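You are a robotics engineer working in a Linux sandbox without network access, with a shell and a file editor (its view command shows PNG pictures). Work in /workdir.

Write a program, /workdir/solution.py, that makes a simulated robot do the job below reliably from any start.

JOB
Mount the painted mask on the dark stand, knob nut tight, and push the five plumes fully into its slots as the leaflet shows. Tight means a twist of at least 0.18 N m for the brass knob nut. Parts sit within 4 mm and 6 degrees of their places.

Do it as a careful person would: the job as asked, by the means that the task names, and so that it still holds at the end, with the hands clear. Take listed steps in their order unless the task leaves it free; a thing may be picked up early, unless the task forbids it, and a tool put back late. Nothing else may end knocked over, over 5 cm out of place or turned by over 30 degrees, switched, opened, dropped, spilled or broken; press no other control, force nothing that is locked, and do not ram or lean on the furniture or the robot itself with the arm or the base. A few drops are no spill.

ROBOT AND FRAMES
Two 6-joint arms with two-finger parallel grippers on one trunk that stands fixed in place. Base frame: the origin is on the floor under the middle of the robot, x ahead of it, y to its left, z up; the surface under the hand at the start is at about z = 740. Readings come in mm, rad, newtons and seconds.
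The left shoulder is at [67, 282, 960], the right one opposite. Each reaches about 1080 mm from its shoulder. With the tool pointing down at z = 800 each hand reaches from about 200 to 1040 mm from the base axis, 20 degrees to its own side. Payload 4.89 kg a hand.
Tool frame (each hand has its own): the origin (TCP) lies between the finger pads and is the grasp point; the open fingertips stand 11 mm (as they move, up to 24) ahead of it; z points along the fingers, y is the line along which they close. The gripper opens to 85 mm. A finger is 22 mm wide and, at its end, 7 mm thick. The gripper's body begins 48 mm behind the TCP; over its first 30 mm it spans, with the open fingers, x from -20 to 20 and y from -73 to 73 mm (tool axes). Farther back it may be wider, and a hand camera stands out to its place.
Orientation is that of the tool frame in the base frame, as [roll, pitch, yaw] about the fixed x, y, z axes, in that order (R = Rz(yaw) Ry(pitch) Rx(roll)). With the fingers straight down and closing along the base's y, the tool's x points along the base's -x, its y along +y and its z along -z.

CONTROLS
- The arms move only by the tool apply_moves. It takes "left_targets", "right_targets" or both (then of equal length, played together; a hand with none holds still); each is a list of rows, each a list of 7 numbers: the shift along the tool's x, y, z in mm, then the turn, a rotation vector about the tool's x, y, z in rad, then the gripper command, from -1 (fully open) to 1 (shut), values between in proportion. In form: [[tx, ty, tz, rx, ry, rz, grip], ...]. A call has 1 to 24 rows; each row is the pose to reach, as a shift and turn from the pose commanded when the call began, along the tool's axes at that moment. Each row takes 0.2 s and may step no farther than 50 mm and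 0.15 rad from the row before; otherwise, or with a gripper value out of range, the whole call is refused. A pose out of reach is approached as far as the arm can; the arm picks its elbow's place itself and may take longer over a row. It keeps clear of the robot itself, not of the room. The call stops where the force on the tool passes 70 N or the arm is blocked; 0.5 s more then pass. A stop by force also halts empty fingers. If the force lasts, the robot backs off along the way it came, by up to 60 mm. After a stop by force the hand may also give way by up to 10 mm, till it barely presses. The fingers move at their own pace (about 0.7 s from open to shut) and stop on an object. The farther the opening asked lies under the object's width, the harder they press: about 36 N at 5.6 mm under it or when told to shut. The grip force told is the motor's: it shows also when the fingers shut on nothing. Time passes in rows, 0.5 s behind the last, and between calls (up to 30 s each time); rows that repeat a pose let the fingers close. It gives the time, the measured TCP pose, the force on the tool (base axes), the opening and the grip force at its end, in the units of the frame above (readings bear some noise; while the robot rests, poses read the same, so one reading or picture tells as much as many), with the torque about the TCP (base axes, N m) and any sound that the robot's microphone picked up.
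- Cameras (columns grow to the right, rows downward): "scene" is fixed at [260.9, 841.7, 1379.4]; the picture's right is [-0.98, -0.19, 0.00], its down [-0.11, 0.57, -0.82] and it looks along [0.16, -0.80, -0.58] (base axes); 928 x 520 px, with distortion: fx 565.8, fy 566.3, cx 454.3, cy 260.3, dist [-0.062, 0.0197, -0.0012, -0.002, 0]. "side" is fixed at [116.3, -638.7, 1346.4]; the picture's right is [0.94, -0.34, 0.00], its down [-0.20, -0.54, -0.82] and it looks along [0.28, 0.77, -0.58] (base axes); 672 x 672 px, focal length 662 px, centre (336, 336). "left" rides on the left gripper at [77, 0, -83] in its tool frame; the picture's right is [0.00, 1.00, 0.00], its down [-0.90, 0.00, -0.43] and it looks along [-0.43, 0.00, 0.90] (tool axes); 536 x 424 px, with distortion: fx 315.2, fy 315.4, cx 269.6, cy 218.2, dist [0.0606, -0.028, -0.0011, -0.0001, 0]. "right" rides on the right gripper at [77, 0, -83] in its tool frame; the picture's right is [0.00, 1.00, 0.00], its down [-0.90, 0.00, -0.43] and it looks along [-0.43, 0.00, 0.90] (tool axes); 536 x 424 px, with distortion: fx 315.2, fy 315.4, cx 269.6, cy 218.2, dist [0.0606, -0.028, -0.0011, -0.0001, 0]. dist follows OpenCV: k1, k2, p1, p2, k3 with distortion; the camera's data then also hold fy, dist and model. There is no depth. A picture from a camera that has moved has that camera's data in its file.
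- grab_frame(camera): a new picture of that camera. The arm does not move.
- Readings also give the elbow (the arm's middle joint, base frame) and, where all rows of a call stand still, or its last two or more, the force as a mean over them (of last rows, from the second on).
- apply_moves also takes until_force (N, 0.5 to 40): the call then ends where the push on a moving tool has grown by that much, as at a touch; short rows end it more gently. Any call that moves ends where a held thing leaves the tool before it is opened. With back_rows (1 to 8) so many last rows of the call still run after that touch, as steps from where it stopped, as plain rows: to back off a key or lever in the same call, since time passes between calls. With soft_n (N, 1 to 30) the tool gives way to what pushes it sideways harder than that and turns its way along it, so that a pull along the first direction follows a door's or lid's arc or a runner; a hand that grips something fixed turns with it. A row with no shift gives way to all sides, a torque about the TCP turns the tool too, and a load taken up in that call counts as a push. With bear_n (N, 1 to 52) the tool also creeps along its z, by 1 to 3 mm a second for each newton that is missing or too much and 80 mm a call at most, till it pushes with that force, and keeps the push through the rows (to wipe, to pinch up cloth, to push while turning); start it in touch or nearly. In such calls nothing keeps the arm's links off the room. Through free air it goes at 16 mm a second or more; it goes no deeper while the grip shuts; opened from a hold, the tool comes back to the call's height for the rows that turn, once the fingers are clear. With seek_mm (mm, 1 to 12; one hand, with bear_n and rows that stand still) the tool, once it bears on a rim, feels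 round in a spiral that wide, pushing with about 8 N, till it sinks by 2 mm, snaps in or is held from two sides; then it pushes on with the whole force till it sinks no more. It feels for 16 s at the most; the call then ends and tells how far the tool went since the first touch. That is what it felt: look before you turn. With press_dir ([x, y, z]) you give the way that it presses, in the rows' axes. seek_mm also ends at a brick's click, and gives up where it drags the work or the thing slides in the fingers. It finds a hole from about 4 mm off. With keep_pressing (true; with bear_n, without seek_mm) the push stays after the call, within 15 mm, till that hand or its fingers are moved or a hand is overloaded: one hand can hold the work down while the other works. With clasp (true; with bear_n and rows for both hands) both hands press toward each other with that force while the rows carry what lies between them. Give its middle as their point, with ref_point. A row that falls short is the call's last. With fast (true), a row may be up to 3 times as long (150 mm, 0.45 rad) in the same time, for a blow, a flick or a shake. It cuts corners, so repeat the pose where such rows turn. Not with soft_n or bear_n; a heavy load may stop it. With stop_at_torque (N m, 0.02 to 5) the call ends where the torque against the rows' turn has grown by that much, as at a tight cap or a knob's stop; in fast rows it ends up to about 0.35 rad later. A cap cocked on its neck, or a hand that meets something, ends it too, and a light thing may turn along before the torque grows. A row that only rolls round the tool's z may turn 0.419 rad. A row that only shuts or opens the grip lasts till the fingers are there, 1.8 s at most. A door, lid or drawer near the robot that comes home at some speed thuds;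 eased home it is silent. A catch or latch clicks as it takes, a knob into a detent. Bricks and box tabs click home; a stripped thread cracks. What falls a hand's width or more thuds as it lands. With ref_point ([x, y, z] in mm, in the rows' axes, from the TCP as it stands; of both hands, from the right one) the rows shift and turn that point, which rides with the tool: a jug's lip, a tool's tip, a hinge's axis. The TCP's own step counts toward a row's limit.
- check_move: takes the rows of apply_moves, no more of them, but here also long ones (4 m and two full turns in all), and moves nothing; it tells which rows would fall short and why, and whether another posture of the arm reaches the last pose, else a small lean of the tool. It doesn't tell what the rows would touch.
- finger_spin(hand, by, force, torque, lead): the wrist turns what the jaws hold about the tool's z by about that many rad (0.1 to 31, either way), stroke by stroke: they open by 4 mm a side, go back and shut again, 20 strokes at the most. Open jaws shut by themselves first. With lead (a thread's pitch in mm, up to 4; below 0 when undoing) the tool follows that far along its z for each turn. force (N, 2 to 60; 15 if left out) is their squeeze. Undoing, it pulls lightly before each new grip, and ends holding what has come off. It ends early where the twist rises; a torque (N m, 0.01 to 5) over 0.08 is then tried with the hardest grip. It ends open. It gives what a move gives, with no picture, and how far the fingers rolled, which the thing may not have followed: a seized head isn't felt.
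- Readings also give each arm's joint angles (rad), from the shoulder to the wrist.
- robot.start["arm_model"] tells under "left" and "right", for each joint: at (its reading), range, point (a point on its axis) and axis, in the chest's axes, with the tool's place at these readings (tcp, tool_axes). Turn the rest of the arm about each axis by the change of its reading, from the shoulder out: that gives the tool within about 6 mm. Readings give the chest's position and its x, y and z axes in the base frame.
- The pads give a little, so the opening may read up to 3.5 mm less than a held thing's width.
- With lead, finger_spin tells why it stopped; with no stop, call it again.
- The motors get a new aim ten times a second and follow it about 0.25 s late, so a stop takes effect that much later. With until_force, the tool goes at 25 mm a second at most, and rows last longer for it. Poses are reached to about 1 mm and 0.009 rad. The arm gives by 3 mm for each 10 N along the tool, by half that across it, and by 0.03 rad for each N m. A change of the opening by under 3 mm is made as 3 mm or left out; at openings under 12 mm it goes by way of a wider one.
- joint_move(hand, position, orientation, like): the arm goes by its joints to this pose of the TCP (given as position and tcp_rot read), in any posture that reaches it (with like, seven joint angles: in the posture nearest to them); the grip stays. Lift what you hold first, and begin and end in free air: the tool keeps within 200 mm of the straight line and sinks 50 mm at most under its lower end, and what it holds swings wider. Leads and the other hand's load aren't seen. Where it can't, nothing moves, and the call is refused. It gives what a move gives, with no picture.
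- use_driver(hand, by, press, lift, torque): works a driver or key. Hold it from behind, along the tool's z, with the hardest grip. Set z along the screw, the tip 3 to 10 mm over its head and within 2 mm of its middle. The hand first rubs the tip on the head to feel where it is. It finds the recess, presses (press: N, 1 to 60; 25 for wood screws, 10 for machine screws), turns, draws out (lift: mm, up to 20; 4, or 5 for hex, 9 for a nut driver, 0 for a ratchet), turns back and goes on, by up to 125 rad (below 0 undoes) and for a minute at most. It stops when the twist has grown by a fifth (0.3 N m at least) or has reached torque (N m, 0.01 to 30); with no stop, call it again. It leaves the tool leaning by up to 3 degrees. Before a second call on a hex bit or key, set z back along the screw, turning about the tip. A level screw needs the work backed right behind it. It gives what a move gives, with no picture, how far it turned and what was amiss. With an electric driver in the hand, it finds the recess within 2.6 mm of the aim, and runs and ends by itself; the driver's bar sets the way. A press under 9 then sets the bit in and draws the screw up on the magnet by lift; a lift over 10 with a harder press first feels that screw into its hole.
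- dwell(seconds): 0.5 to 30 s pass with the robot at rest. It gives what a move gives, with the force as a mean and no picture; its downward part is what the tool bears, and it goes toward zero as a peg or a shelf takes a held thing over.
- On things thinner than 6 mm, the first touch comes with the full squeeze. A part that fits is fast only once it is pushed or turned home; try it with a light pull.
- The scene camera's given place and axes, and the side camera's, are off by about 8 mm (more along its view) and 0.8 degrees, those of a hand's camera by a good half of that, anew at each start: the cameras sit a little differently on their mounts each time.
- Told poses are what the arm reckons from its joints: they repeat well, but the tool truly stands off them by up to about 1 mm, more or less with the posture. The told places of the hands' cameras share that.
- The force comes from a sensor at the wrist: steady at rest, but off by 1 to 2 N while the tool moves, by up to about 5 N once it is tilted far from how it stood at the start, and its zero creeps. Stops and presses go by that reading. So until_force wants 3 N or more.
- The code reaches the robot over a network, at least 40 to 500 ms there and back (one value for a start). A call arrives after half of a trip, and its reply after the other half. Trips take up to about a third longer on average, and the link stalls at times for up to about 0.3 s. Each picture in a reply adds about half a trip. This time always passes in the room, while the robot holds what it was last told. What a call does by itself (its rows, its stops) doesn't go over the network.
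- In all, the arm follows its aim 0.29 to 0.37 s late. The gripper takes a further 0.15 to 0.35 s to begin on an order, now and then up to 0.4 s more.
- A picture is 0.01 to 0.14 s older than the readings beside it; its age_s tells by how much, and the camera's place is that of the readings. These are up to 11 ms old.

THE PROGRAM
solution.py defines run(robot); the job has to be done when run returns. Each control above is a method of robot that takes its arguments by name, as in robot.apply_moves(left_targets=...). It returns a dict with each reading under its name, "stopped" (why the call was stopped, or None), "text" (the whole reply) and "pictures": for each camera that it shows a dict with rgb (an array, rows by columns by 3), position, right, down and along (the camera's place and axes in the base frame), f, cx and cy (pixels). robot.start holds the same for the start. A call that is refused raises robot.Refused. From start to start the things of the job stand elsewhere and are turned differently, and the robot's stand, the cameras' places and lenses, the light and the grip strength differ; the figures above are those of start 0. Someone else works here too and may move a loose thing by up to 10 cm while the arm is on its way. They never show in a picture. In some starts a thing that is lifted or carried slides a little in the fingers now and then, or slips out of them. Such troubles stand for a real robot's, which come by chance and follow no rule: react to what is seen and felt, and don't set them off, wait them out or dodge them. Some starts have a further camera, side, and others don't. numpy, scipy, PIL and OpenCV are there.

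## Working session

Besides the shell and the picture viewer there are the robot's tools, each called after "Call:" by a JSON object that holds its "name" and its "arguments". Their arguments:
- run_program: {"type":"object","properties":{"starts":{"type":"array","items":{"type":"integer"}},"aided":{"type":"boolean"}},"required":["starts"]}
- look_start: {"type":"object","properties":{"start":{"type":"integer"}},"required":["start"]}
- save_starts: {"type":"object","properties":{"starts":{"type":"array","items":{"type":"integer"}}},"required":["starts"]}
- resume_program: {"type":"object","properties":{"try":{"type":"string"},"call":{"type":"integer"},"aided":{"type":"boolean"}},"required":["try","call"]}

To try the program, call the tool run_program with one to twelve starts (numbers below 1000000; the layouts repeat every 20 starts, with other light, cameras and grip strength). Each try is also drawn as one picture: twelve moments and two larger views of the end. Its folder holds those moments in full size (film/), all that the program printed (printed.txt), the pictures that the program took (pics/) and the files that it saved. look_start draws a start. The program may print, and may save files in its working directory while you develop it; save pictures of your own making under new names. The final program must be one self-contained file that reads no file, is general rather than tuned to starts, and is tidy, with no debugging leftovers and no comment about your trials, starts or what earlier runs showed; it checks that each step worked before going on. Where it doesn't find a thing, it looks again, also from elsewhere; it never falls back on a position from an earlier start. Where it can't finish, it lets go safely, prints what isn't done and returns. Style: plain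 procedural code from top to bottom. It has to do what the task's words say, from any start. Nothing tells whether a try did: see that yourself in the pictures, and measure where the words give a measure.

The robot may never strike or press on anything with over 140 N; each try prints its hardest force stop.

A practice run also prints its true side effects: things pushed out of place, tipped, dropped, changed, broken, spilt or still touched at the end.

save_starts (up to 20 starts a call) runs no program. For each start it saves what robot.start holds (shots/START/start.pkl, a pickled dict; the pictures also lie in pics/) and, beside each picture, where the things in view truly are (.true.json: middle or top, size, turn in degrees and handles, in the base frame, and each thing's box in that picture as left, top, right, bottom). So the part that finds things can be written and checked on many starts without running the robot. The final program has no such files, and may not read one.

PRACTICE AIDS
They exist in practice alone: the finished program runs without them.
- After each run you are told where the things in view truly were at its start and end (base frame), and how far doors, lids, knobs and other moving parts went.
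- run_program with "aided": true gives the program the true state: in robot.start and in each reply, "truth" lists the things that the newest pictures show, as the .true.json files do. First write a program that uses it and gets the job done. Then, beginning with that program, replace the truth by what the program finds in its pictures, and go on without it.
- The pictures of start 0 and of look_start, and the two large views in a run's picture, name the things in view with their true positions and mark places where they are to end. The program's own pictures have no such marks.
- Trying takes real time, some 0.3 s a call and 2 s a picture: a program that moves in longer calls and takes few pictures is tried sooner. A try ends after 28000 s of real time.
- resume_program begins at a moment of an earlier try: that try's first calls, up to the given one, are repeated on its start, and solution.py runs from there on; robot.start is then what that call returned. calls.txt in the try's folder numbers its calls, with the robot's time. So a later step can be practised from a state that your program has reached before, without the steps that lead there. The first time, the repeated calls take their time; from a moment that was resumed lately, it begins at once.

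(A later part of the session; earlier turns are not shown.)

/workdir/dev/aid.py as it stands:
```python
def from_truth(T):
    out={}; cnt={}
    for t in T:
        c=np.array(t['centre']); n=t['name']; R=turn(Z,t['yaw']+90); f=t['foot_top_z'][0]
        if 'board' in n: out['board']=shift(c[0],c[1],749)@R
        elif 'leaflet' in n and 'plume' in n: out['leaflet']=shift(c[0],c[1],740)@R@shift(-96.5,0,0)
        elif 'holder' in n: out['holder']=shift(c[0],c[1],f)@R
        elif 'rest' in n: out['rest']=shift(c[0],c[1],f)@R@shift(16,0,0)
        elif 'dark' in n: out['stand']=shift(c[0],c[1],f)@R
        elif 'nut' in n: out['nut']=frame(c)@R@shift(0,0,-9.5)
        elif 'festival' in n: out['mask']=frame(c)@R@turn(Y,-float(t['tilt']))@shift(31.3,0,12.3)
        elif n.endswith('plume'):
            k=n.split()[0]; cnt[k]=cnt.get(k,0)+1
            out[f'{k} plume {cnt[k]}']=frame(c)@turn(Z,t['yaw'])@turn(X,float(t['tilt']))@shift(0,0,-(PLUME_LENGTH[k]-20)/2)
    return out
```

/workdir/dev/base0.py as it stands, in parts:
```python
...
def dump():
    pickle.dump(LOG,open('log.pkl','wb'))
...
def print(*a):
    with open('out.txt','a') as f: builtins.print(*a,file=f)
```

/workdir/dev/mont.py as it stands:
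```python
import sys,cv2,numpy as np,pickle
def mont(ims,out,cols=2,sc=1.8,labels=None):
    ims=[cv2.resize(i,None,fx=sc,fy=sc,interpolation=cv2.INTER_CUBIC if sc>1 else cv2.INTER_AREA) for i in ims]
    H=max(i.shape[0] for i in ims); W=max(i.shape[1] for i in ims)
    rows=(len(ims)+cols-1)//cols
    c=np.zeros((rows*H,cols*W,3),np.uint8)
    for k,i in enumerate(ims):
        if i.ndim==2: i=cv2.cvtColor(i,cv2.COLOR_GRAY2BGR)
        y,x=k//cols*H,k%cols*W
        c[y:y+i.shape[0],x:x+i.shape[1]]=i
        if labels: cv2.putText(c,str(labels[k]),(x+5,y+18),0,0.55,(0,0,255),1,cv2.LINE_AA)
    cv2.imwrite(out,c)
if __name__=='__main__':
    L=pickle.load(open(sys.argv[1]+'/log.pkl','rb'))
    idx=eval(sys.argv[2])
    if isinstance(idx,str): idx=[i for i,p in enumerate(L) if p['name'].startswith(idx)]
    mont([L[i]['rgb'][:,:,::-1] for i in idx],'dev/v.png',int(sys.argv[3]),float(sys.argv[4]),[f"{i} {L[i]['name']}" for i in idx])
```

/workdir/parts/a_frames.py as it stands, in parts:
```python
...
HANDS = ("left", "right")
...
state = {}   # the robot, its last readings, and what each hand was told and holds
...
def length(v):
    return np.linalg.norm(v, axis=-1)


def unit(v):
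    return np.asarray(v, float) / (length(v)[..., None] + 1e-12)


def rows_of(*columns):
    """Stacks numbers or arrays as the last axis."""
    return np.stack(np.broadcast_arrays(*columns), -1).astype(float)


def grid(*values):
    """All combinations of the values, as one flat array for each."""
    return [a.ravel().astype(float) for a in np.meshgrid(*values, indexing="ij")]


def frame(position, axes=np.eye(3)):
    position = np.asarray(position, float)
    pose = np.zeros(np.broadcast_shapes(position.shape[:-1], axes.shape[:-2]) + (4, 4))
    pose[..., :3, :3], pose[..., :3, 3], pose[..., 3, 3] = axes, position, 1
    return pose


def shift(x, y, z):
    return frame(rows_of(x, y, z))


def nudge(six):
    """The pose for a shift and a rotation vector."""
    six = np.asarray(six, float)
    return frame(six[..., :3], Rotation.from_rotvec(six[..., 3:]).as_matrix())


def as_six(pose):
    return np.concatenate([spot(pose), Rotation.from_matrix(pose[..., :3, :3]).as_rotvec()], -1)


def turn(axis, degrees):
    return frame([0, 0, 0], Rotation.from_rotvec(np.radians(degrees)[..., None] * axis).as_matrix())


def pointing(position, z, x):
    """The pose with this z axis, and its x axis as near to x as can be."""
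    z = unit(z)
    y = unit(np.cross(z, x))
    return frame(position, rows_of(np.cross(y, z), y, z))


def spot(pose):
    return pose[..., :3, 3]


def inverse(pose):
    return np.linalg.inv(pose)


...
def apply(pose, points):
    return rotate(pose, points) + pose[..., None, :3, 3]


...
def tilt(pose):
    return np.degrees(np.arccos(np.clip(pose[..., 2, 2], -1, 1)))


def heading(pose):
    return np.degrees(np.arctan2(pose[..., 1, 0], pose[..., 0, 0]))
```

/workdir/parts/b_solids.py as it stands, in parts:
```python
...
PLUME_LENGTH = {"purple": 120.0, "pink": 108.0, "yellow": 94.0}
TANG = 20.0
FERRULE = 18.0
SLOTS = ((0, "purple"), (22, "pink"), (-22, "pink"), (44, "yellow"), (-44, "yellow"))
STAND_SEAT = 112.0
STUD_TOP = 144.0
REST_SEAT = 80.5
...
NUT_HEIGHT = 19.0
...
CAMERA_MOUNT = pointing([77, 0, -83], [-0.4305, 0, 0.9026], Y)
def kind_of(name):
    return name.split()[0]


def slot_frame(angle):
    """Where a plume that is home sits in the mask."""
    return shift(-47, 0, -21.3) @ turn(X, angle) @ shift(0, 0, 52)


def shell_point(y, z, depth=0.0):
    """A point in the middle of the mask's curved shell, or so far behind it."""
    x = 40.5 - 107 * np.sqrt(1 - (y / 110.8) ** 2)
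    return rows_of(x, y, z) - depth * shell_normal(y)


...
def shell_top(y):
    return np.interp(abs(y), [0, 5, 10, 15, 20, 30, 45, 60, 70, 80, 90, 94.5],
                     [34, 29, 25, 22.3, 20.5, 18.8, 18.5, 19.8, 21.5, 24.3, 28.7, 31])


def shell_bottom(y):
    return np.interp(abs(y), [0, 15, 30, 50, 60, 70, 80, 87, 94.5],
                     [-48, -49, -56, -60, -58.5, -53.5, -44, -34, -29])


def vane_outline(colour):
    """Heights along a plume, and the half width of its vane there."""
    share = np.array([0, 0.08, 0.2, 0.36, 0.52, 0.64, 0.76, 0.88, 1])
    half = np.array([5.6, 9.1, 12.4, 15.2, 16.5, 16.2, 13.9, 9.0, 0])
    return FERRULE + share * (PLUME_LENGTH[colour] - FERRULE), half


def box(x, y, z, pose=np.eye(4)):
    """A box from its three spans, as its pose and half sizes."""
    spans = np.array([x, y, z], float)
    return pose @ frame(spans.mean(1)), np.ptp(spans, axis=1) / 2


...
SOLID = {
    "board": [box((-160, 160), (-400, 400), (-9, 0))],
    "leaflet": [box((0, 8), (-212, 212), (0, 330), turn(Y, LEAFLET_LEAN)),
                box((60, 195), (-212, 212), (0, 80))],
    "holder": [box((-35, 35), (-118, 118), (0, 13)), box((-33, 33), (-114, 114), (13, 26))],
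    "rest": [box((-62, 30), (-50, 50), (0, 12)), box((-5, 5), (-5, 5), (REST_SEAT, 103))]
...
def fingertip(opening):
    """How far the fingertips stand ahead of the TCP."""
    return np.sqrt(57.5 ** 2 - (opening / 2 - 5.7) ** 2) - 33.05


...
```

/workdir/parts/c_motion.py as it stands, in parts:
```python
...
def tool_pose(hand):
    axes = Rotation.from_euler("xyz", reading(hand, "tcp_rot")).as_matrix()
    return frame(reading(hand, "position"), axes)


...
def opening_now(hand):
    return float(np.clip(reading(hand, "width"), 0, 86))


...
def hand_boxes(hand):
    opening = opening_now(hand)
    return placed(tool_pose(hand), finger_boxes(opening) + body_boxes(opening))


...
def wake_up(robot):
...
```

```bash
cd /workdir && cat > parts/d_meshes.py <<'E'
# ---------------------------------------------------------------- how the things look
# Each look is a mesh of painted four-sided faces. Faces painted "mat" or "ground" are a margin
# of what the thing stands on.

def loft(rings, paints):
    """The faces between rings of points, and their paints."""
    beside = np.roll(rings, -1, 1)
    quads = np.stack([rings[:-1], beside[:-1], beside[1:], rings[1:]], 2)
    return quads.reshape(-1, 4, 3), np.broadcast_to(paints, quads.shape[:2]).ravel()


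def pile(sections, paints, pose=np.eye(4)):
    """Faces over rectangles given as (z, half x, half y)."""
    rings = np.array([[(a, b, z), (-a, b, z), (-a, -b, z), (a, -b, z)] for z, a, b in sections], float)
    return loft(apply(pose, rings), np.array(paints.split())[:, None])


def lathe(sections, paints, sides=24):
    """Faces over circles given as (z, radius)."""
    angles = np.arange(sides) * 2 * np.pi / sides
    rings = np.array([rows_of(r * np.cos(angles), r * np.sin(angles), z) for z, r in sections])
    return loft(rings, np.array(paints.split())[:, None])


def slab(one, paints):
    pose, (a, b, c) = one
    return pile([(-c, a, 0), (-c, a, b), (c, a, b), (c, a, 0)], paints, pose)


def mask_faces():
    ends = np.array([0, 5, 10, 15, 20, 30, 40, 50, 60, 70, 80, 87, 94.5])
    rings, paints = [], []
    for y in np.r_[-ends[:0:-1], ends]:
        low, high = shell_bottom(y), shell_top(y)
        brow = np.interp(abs(y), [0, 60, 94.5], [-8, -6, 6])
        heights = [low, low + 3, brow, brow + 12, high - 3, high, high, low]
        rings.append([shell_point(y, z, 1.2 if k > 5 else -1.2) for k, z in enumerate(heights)])
        paints.append("gold white gold purple gold gold white gold".split())
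    faces = [loft(np.array(rings), np.array(paints[1:])),
             pile([(0, 5.3, 5.3), (0, 13, 13), (20, 13, 13), (20, 5.3, 5.3), (0, 5.3, 5.3)], "wood"),
             slab(box((-64, -13), (-10.5, 10.5), (0, 6.5)), "wood")]
    for angle, _ in SLOTS:
        faces.append(pile([(-22, 5.2, 0), (-22, 5.2, 7), (0, 5.2, 7), (0, 4, 5.7), (-2, 2.5, 4.2), (-20, 2.5, 4.2)],
                          "gold gold gold gold any", slot_frame(angle)))
    return faces


def plume_faces(colour):
    vane = [(z, half, 1) for z, half in zip(*vane_outline(colour))]
    return [pile([(-TANG, 2.2, 0), (-TANG, 2.2, 2), (-17, 3.75, 2), (0, 3.75, 2)], "wood"),
            pile([(0, 7, 0), (0, 7, 6), (13, 7, 6), (FERRULE, 5, 2), (FERRULE, 5, 0)], "gold"),
            pile(vane, "gold" if colour == "yellow" else colour)]


def pad_faces(opening):
    faces = []
    for side in (0, 180):
        pose = turn(Z, side) @ shift(0, opening / 2, fingertip(opening))
        outline = [(-37.5, 0), (-37.5, 11), (-3, 11), (-1.5, 10.6), (-0.4, 9.5), (0, 8), (0, 0)]
        for middle, half in ((0.6, 0.6), (4.3, 3.1)):
            faces.append(pile([(z, a, half) for z, a in outline], "any", pose @ shift(0, middle, 0)))
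    return faces


def triangles_of(quads):
    triangles = np.concatenate([quads[:, :3], quads[:, [0, 2, 3]]])
    return triangles[length(np.cross(*(triangles[:, 1:] - triangles[:, :1]).swapaxes(0, 1))) > 0.1]


def hidden(eye, points, triangles, slack=0.6):
    """Which points lie more than so far behind one of the triangles, as seen from the eye."""
    corners, rays = triangles - eye, points - eye
    corners = corners[np.linalg.det(corners) < -1e-3]
    rays = (rays - slack * unit(rays)).astype(np.float32)
    a, b, c = np.linalg.inv(corners).transpose(2, 0, 1).astype(np.float32) @ rays.T
    return ((a >= 0) & (b >= 0) & (c >= 0) & (a + b + c > 1)).any(0)


def edge_samples(quads, normals, paints, spacing):
    """Points along the edges of a mesh, each with the edge's direction and its two faces."""
    sides, found = {}, []
    for face, quad in enumerate(quads):
        for a, b in zip(quad, np.roll(quad, -1, 0)):
            sides[tuple(np.r_[a, b].round(3))] = face
    random = np.random.default_rng(0)
    for key, face in sides.items():
        a, b, other = np.array(key[:3]), np.array(key[3:]), sides.get(key[3:] + key[:3], -1)
        if other > face and (normals[face] @ normals[other] < 0.999 or paints[face] != paints[other]):
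            count = int(length(b - a) / spacing + random.random())
            found += [(a + (b - a) * (k + 0.5) / count, unit(b - a), (face, other)) for k in range(count)]
    return [np.array(column) for column in zip(*found)]


def look_of(faces, dots, spacing):
    """A mesh with so many dots on its skin, and samples along its edges."""
    quads, names = [np.concatenate(column) for column in zip(*faces)]
    normals = np.cross(quads[:, 2] - quads[:, 0], quads[:, 3] - quads[:, 1]) / 2
    quads, names, normals = [a[length(normals) > 0.01] for a in (quads, names, normals)]
    palette, paints = np.unique(names, return_inverse=True)
    areas, normals, triangles = length(normals), unit(normals), triangles_of(quads)
    counter = np.arange(dots) + 0.5
    on = np.searchsorted(np.cumsum(areas), counter * areas.sum() / dots)
    u, v = (counter * 0.7549 % 1)[:, None], (counter * 0.5698 % 1)[:, None]
    a, b, c, d = quads[on].swapaxes(0, 1)
    skin = (a + u * (b - a)) * (1 - v) + (d + u * (c - d)) * v
    shown = np.array([np.maximum(normals[on] @ way, 0) * ~hidden(2000 * way, skin, triangles) for way in WAYS])
    points, along, sides = edge_samples(quads, normals, paints, spacing)
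    return {"quads": quads, "paints": paints, "palette": palette.tolist(), "triangles": triangles,
            "skin": skin, "skin paints": paints[on], "shown": shown * areas.sum() / dots,
            "edges": points, "along": along, "normals": normals[sides], "edge paints": paints[sides]}


WAYS = np.unique(unit(rows_of(*grid(*[[-1, -0.4, 0, 0.4, 1]] * 3))).round(4), axis=0)
WAYS = WAYS[length(WAYS) > 0.5]
LOOK = {
    "board": look_of([pile([(-9, 185, 425), (-9, 160, 400), (0, 160, 400), (0, 90, 330)], "wood any mat")], 500, 8),
    "leaflet": look_of([slab(SOLID["leaflet"][0], "white")], 900, 12),
    "holder": look_of([pile([(0, 50, 133), (0, 35, 118), (26, 30, 113), (26, 30, 0)], "mat wood wood")], 350, 4),
    "rest": look_of([pile([(0, 60, 64), (0, 46, 50), (12, 43, 47), (12, 43, 0)], "mat wood wood", shift(-16, 0, 0)),
                     lathe([(12, 9), (REST_SEAT, 9), (REST_SEAT, 0)], "wood", 12),
                     slab(box((-5, 5), (-5, 5), (REST_SEAT, 101)), "wood")], 350, 3),
    "stand": look_of([lathe([(0, 75), (0, 62), (8, 62), (12, 55), (18, 22), (20, 0)], "ground dark dark dark dark", 36),
                      lathe([(18, 10), (104, 9), (106, 13), (STAND_SEAT, 13), (STAND_SEAT, 0)], "dark", 16),
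                      pile([(STAND_SEAT, 5, 5), (128, 5, 5), (131, 3, 3), (131, 3, 0)], "gold"),
                      lathe([(131, 3), (STUD_TOP, 3), (STUD_TOP, 0)], "gold", 16)], 400, 1.5),
    "nut": look_of([lathe([(0, 0), (0, 14), (16, 14), (NUT_HEIGHT, 11), (NUT_HEIGHT, 0)], "gold")], 200, 1.5),
    "mask": look_of(mask_faces(), 900, 2.5),
    **{colour: look_of(plume_faces(colour), 320, 1.5) for colour in PLUME_LENGTH},
}


E
cat > dev/dv.py <<'E'
import sys,glob,pickle,time; sys.path.insert(0,'/workdir/dev')
for _f in sorted(glob.glob('/workdir/parts/*.py'))+['/workdir/dev/aid.py']: exec(compile(open(_f).read(),_f,'exec'))
from mont import mont
np.set_printoptions(precision=2,suppress=True,linewidth=200)
def log(*a): print(*a)
def pz(T): return '(%.1f %.1f %.1f h%.1f t%.1f)'%(*spot(T),heading(T),tilt(T)) if T is not None else None
class _R: start=pickle.load(open('/workdir/shots/0/start.pkl','rb'))
wake_up(_R)
def load(s): return pickle.load(open((f'/workdir/data/{s}' if isinstance(s,int) else s)+'/log.pkl','rb'))
def told(p): return pointing(p['position'],p['along'],p['right'])
def sift_mount(s,L,h):
    C=pickle.load(open('/workdir/dev/cal_all.pkl','rb')); M=[]
    for p in L:
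        if p['cam']==h: state['reply']=p['read']; M.append(as_six(inverse(tool_pose(h)@CAMERA_MOUNT)@told(p)))
    return CAMERA_MOUNT@nudge(np.mean(M,0))@nudge(C[s,h])
def V(p,own=False):
    state['reply']=p['read']
    if own: state['camera']=p['camera']
    return view_of(p['cam'],p)
def draw(v,items,sc=3,box=None,gamma=0.8):
    im=cv2.resize((255*np.clip(v['image'][:,:,::-1]/255.,0,1)**gamma).astype(np.uint8),None,fx=sc,fy=sc,interpolation=cv2.INTER_CUBIC)
    for look,T,col in items:
        if isinstance(look,str): look=LOOK[kind_of(look)]
        k=drawn_edges(v,look,T,np.zeros((0,3,3)))[0]
        for u in project(v,apply(T,look['edges'][k]))[0]: cv2.circle(im,tuple(np.round(((u+.5)*sc-.5)*8).astype(int)),8,col,-1,cv2.LINE_AA,3)
    if box is not None:
        c,r=box; u=(project(v,np.array([c],float))[0][0]+.5)*sc; im=cv2.getRectSubPix(im,(int(2*r[0]*sc),int(2*r[1]*sc)),tuple(u))
    return im
E
cat > parts/e_vision.py <<'E'
# ---------------------------------------------------------------- pictures

MAT_COLOUR = np.array([112.0, 130.0, 132.0])


def view_of(hand, picture):
    """A hand camera's picture without distortion, and how the arms stood for it."""
    lens = np.array([[picture["f"], 0, picture["cx"]], [0, picture.get("fy", picture["f"]), picture["cy"]], Z])
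    size = picture["rgb"].shape[1::-1]
    maps = cv2.initUndistortRectifyMap(lens, np.array(picture.get("dist", np.zeros(5))), None, lens, size, cv2.CV_32F)
    image = cv2.remap(np.asarray(picture["rgb"]), *maps, cv2.INTER_CUBIC, borderMode=cv2.BORDER_REPLICATE)
    camera = state["camera"][hand]
    return {"hand": hand, "image": image * camera["gain"].astype(np.float32), "lens": lens, "size": np.array(size),
            "pose": tool_pose(hand) @ camera["mount"], "tools": {one: tool_pose(one) for one in HANDS},
            "opening": opening_now(hand), "robot": hand_boxes("left") + hand_boxes("right")}


def project(view, points):
    """Pixels and depths of points in the base frame."""
    local = apply(inverse(view["pose"]), points) @ view["lens"].T
    return local[..., :2] / np.maximum(local[..., 2:], 5), local[..., 2]


def inside(view, pixels, border=0):
    return ((pixels >= border) & (pixels <= view["size"] - 1 - border)).all(-1)


def sample(image, pixels):
    return cv2.remap(image, pixels.astype(np.float32), None, cv2.INTER_LINEAR, borderMode=cv2.BORDER_REPLICATE)


def drawn_edges(view, look, pose, covers):
    """The edge samples that should show in a view, and which of their two faces do."""
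    eye = spot(inverse(pose) @ view["pose"])
    facing = (look["normals"] * unit(eye - look["edges"])[:, None]).sum(-1) > 0.03
    sharp = (look["normals"].prod(1).sum(-1) < 0.85) | (np.ptp(look["edge paints"], axis=1) > 0)
    pixels, depth = project(view, apply(pose, look["edges"]))
    chosen = np.flatnonzero(facing.any(1) & (sharp | ~facing.all(1)) & inside(view, pixels, 4) & (depth > 30))
    chosen = chosen[~hidden(eye, look["edges"][chosen], look["triangles"])]
    chosen = chosen[~hidden(spot(view["pose"]), apply(pose, look["edges"][chosen]), covers, 4)]
    return chosen, facing[chosen]


E
cat > dev/t8.py <<'E'
import time;t0=time.time()
from dv import *
print(time.time()-t0,{k:(len(v['triangles']),len(v['edges'])) for k,v in LOOK.items()},len(WAYS))
ims=[]
for s,idx in ((1,(12,15,18)),(7,(14,16,21))):
    L=load(s)
    for h in HANDS: state['camera'][h]['mount']=sift_mount(s,L,h)
    for i in idx:
        v=V(L[i]); T=from_truth(L[i]['truth'])
        it=[(k,P,(0,0,255)) for k,P in T.items()]+[(look_of(pad_faces(v['opening']),10,1),v['tools'][v['hand']],(0,255,0))]
        ims.append(draw(v,it,2)[100:760,190:890])
mont(ims,'dev/v.png',3,0.95)
E
python3 dev/t8.py
```

```text
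1.5829112529754639 {'board': (24, 565), 'leaflet': (16, 113), 'holder': (20, 211), 'rest': (72, 537), 'stand': (504, 2656), 'nut': (144, 487), 'mask': (612, 2633), 'purple': (106, 496), 'pink': (106, 469), 'yellow': (106, 430)} 98
```

View /workdir/dev/v.png

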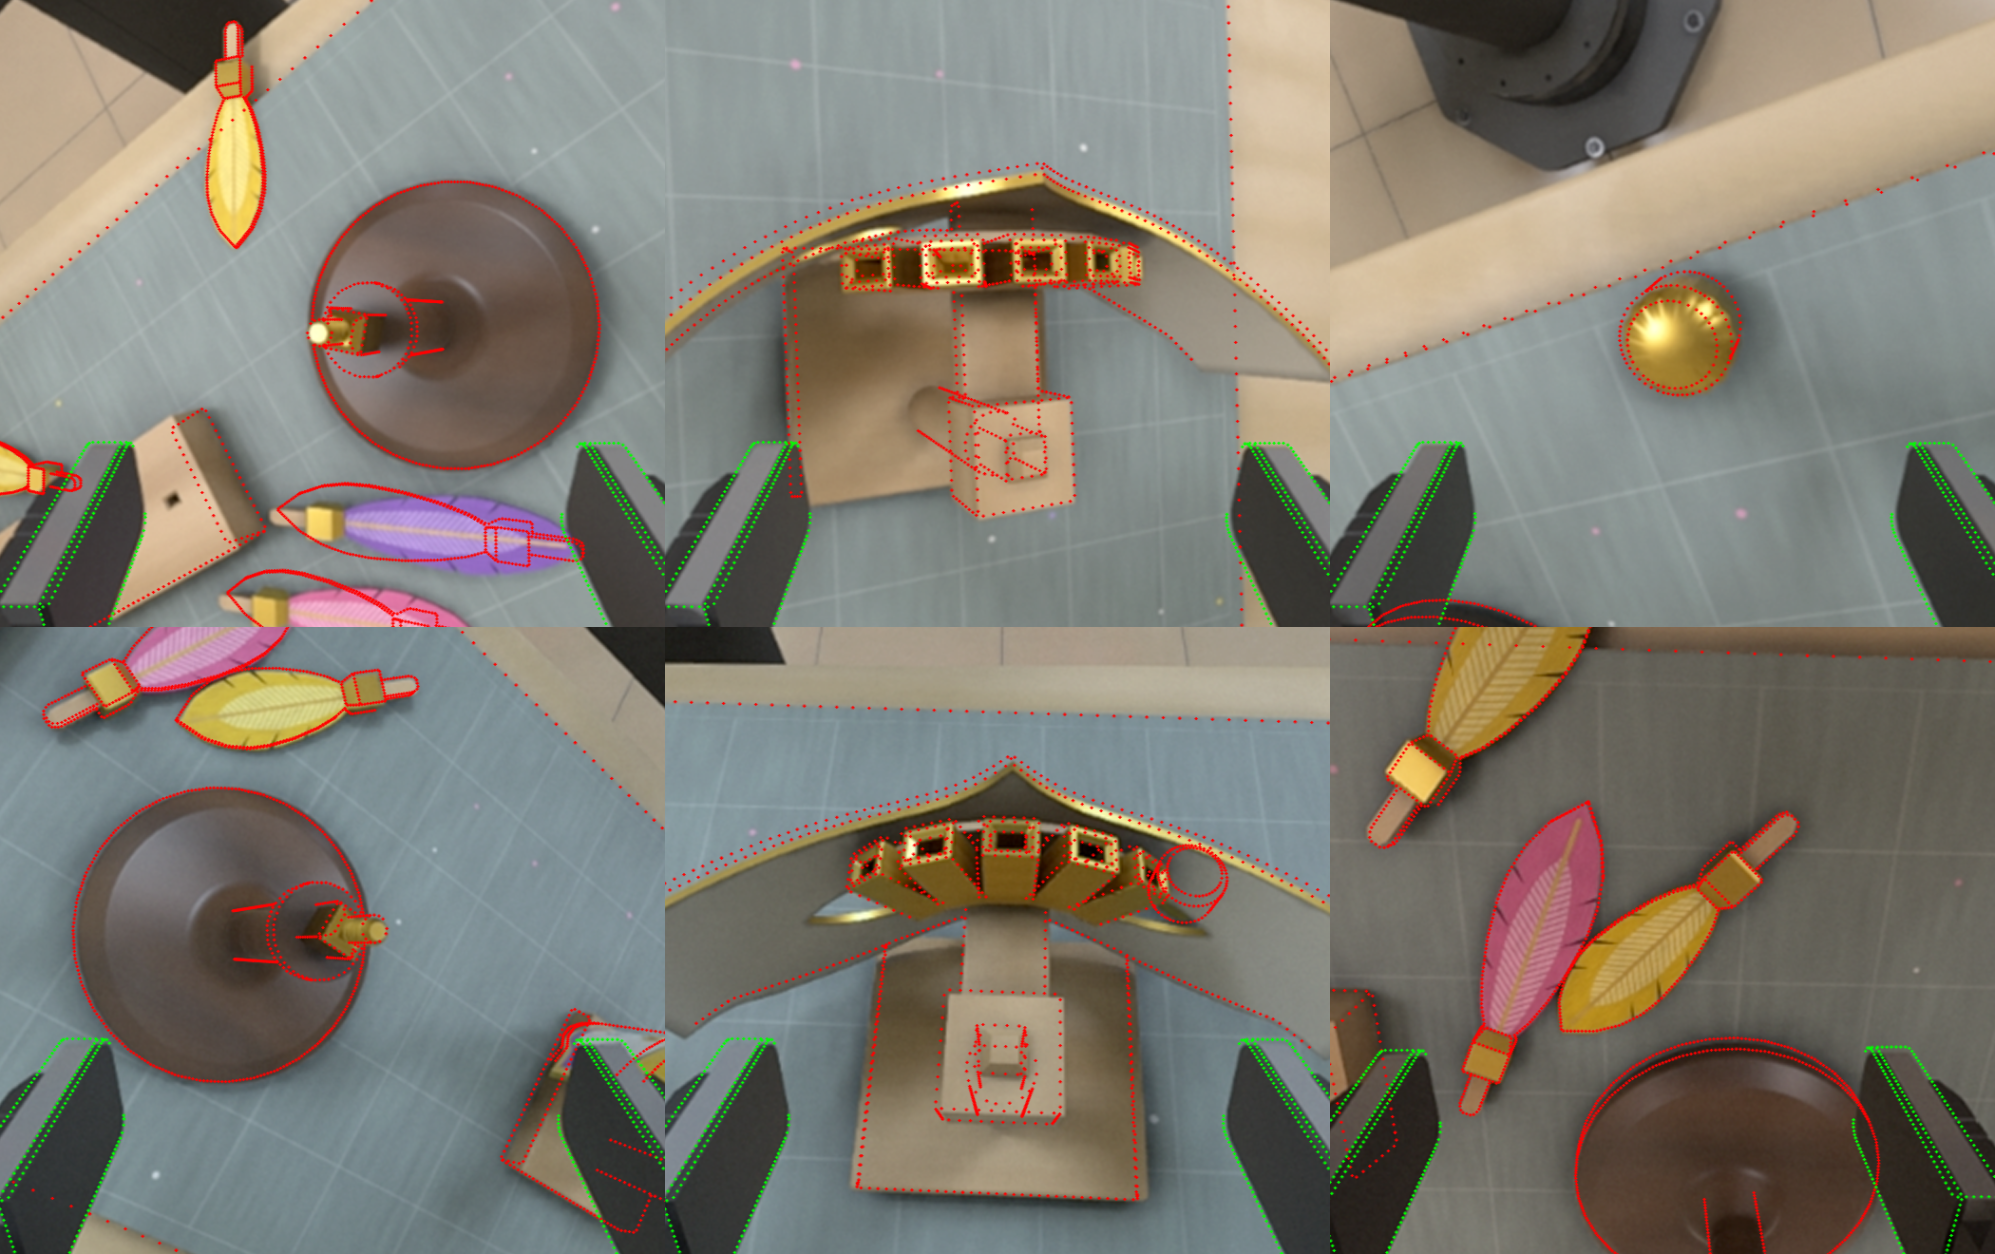

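```bash
cd /workdir && cat > dev/t9.py <<'E'
from dv import *
D={}
for s in range(19):
    L=load(s)
    for h in HANDS:
        state['camera'][h]['mount']=sift_mount(s,L,h); state['camera'][h]['gain']=np.ones(3)
        med=[]
        B=from_truth(L[0]['truth'])['board']
        for p in L:
            if p['cam']==h and p['name']!='cal':
                v=V(p); u=project(v,apply(B,rows_of(*grid(range(-150,151,10),range(-390,391,10)),0)))[0]; u=u[inside(v,u)&(u[:,1]<270)]
                med.append(np.median(sample(v['image'],u[None])[0],0))
        med=np.array(med); m=np.median(med[:4],0); state['camera'][h]['gain']=MAT_COLOUR/m
        if s<4 or s==7: print(s,h,m,med[:,1].round().astype(int))
        D.setdefault('raw',[]).append(m[None])
    for p in L:
        if p['name']=='cal': continue
        v=V(p); T=from_truth(p['truth']); im=cv2.GaussianBlur(v['image'],(0,0),0.6)
        for n,P in T.items():
            lk=LOOK[kind_of(n)]; eye=spot(inverse(P)@v['pose']); vis=(lk['shown'][np.argmax(WAYS@unit(eye))]>0.3*lk['shown'].max())
            u,d=project(v,apply(P,lk['skin'])); vis&=inside(v,u)&(d>50)&((u[:,1]<265)|(n=='leaflet')&(abs(u[:,0]-268)<100))
            if 'plume' in n:
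                c=sample(im,project(v,apply(P,np.array([[8,0,PLUME_LENGTH[kind_of(n)]-18],[-8,0,PLUME_LENGTH[kind_of(n)]-18]])))[0][None])[0]
                if (np.ptp(c,axis=1)/c.max(1)).min()<0.4: continue
            for k,pn in enumerate(lk['palette']):
                w=vis&(lk['skin paints']==k)
                if w.any(): D.setdefault(kind_of(n)+' '+pn,[]).append(sample(im,u[w][None])[0])
R=np.concatenate(D.pop('raw')); print(R.mean(0),R.min(0),R.max(0),np.percentile(R[:,0]/R[:,1],[0,50,100]),np.percentile(R[:,2]/R[:,1],[0,50,100]))
D={k:np.concatenate(v) for k,v in D.items()}; pickle.dump(D,open('dev/colours.pkl','wb'))
ims=[];lab=[]
for k in ['board mat','board wood','holder wood','stand dark','stand gold','nut gold','pink gold','yellow gold','pink pink','purple purple','pink wood','mask white','mask wood','mask gold','leaflet white']:
    hsv=cv2.cvtColor(D[k][None],cv2.COLOR_RGB2HSV)[0]
    a=np.histogram2d(hsv[:,1],(hsv[:,0]+135)%360,[100,180],[[0,1],[0,360]])[0]; b=np.histogram2d(hsv[:,1],hsv[:,2],[100,75],[[0,1],[0,300]])[0]
    im=np.hstack([np.log1p(a/a.max()*300),np.log1p(b/b.max()*300)]); im=cv2.applyColorMap((im/im.max()*255).astype(np.uint8),cv2.COLORMAP_INFERNO); im=cv2.resize(im,None,fx=2,fy=2,interpolation=cv2.INTER_NEAREST)
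    im[::40]=90; im[:,15:360:30]=70; im[:,135]=160; im[:,360]=255; im[:,360::25]=110; im[:,-1]=255; im[-1]=255
    ims.append(im);lab.append(k)
mont(ims,'dev/v.png',3,1.2,lab)
E
python3 dev/t9.py
```

```text
0 left [ 99.4  109.   114.37] [106 108 110 117 116 119 104 123 116 110 101 109]
0 right [ 95.72 104.94  99.27] [113 102 104 106 118  94  93  91 102  88  91 107 103  96]
1 left [113.42 121.32 117.52] [120 117 126 122 146 136 115 139 131 135 130 103]
1 right [ 93.83 102.99 101.02] [100  97 107 106 120  97  78 106  97  92  98 102 107 106]
2 left [106.51 118.06 117.64] [116 120 120 113 126 124 107 117 102 112 117 106]
2 right [100.04 107.01 100.73] [118 103 109 105 114 100  96 104  91  92  91 109  87 100]
3 left [105.42 115.49 116.48] [115 113 116 124 129 129 108 141 119 122 129 119]
3 right [ 98.34 100.54  92.45] [ 99  94 102 105  90  87  91  85  92 109  95  98  93  86]
7 left [ 96.2  112.14 114.42] [110 106 115 115 119 110 124 121 124 125  81 109]
7 right [106.15 101.73  90.2 ] [ 99  92 108 104  96  83  89  95  88  92  80  69  83  74]
[102.72 109.79 105.61] [89.36 98.08 88.52] [134.68 144.59 138.02] [0.86 0.93 1.04] [0.86 0.97 1.05]
```

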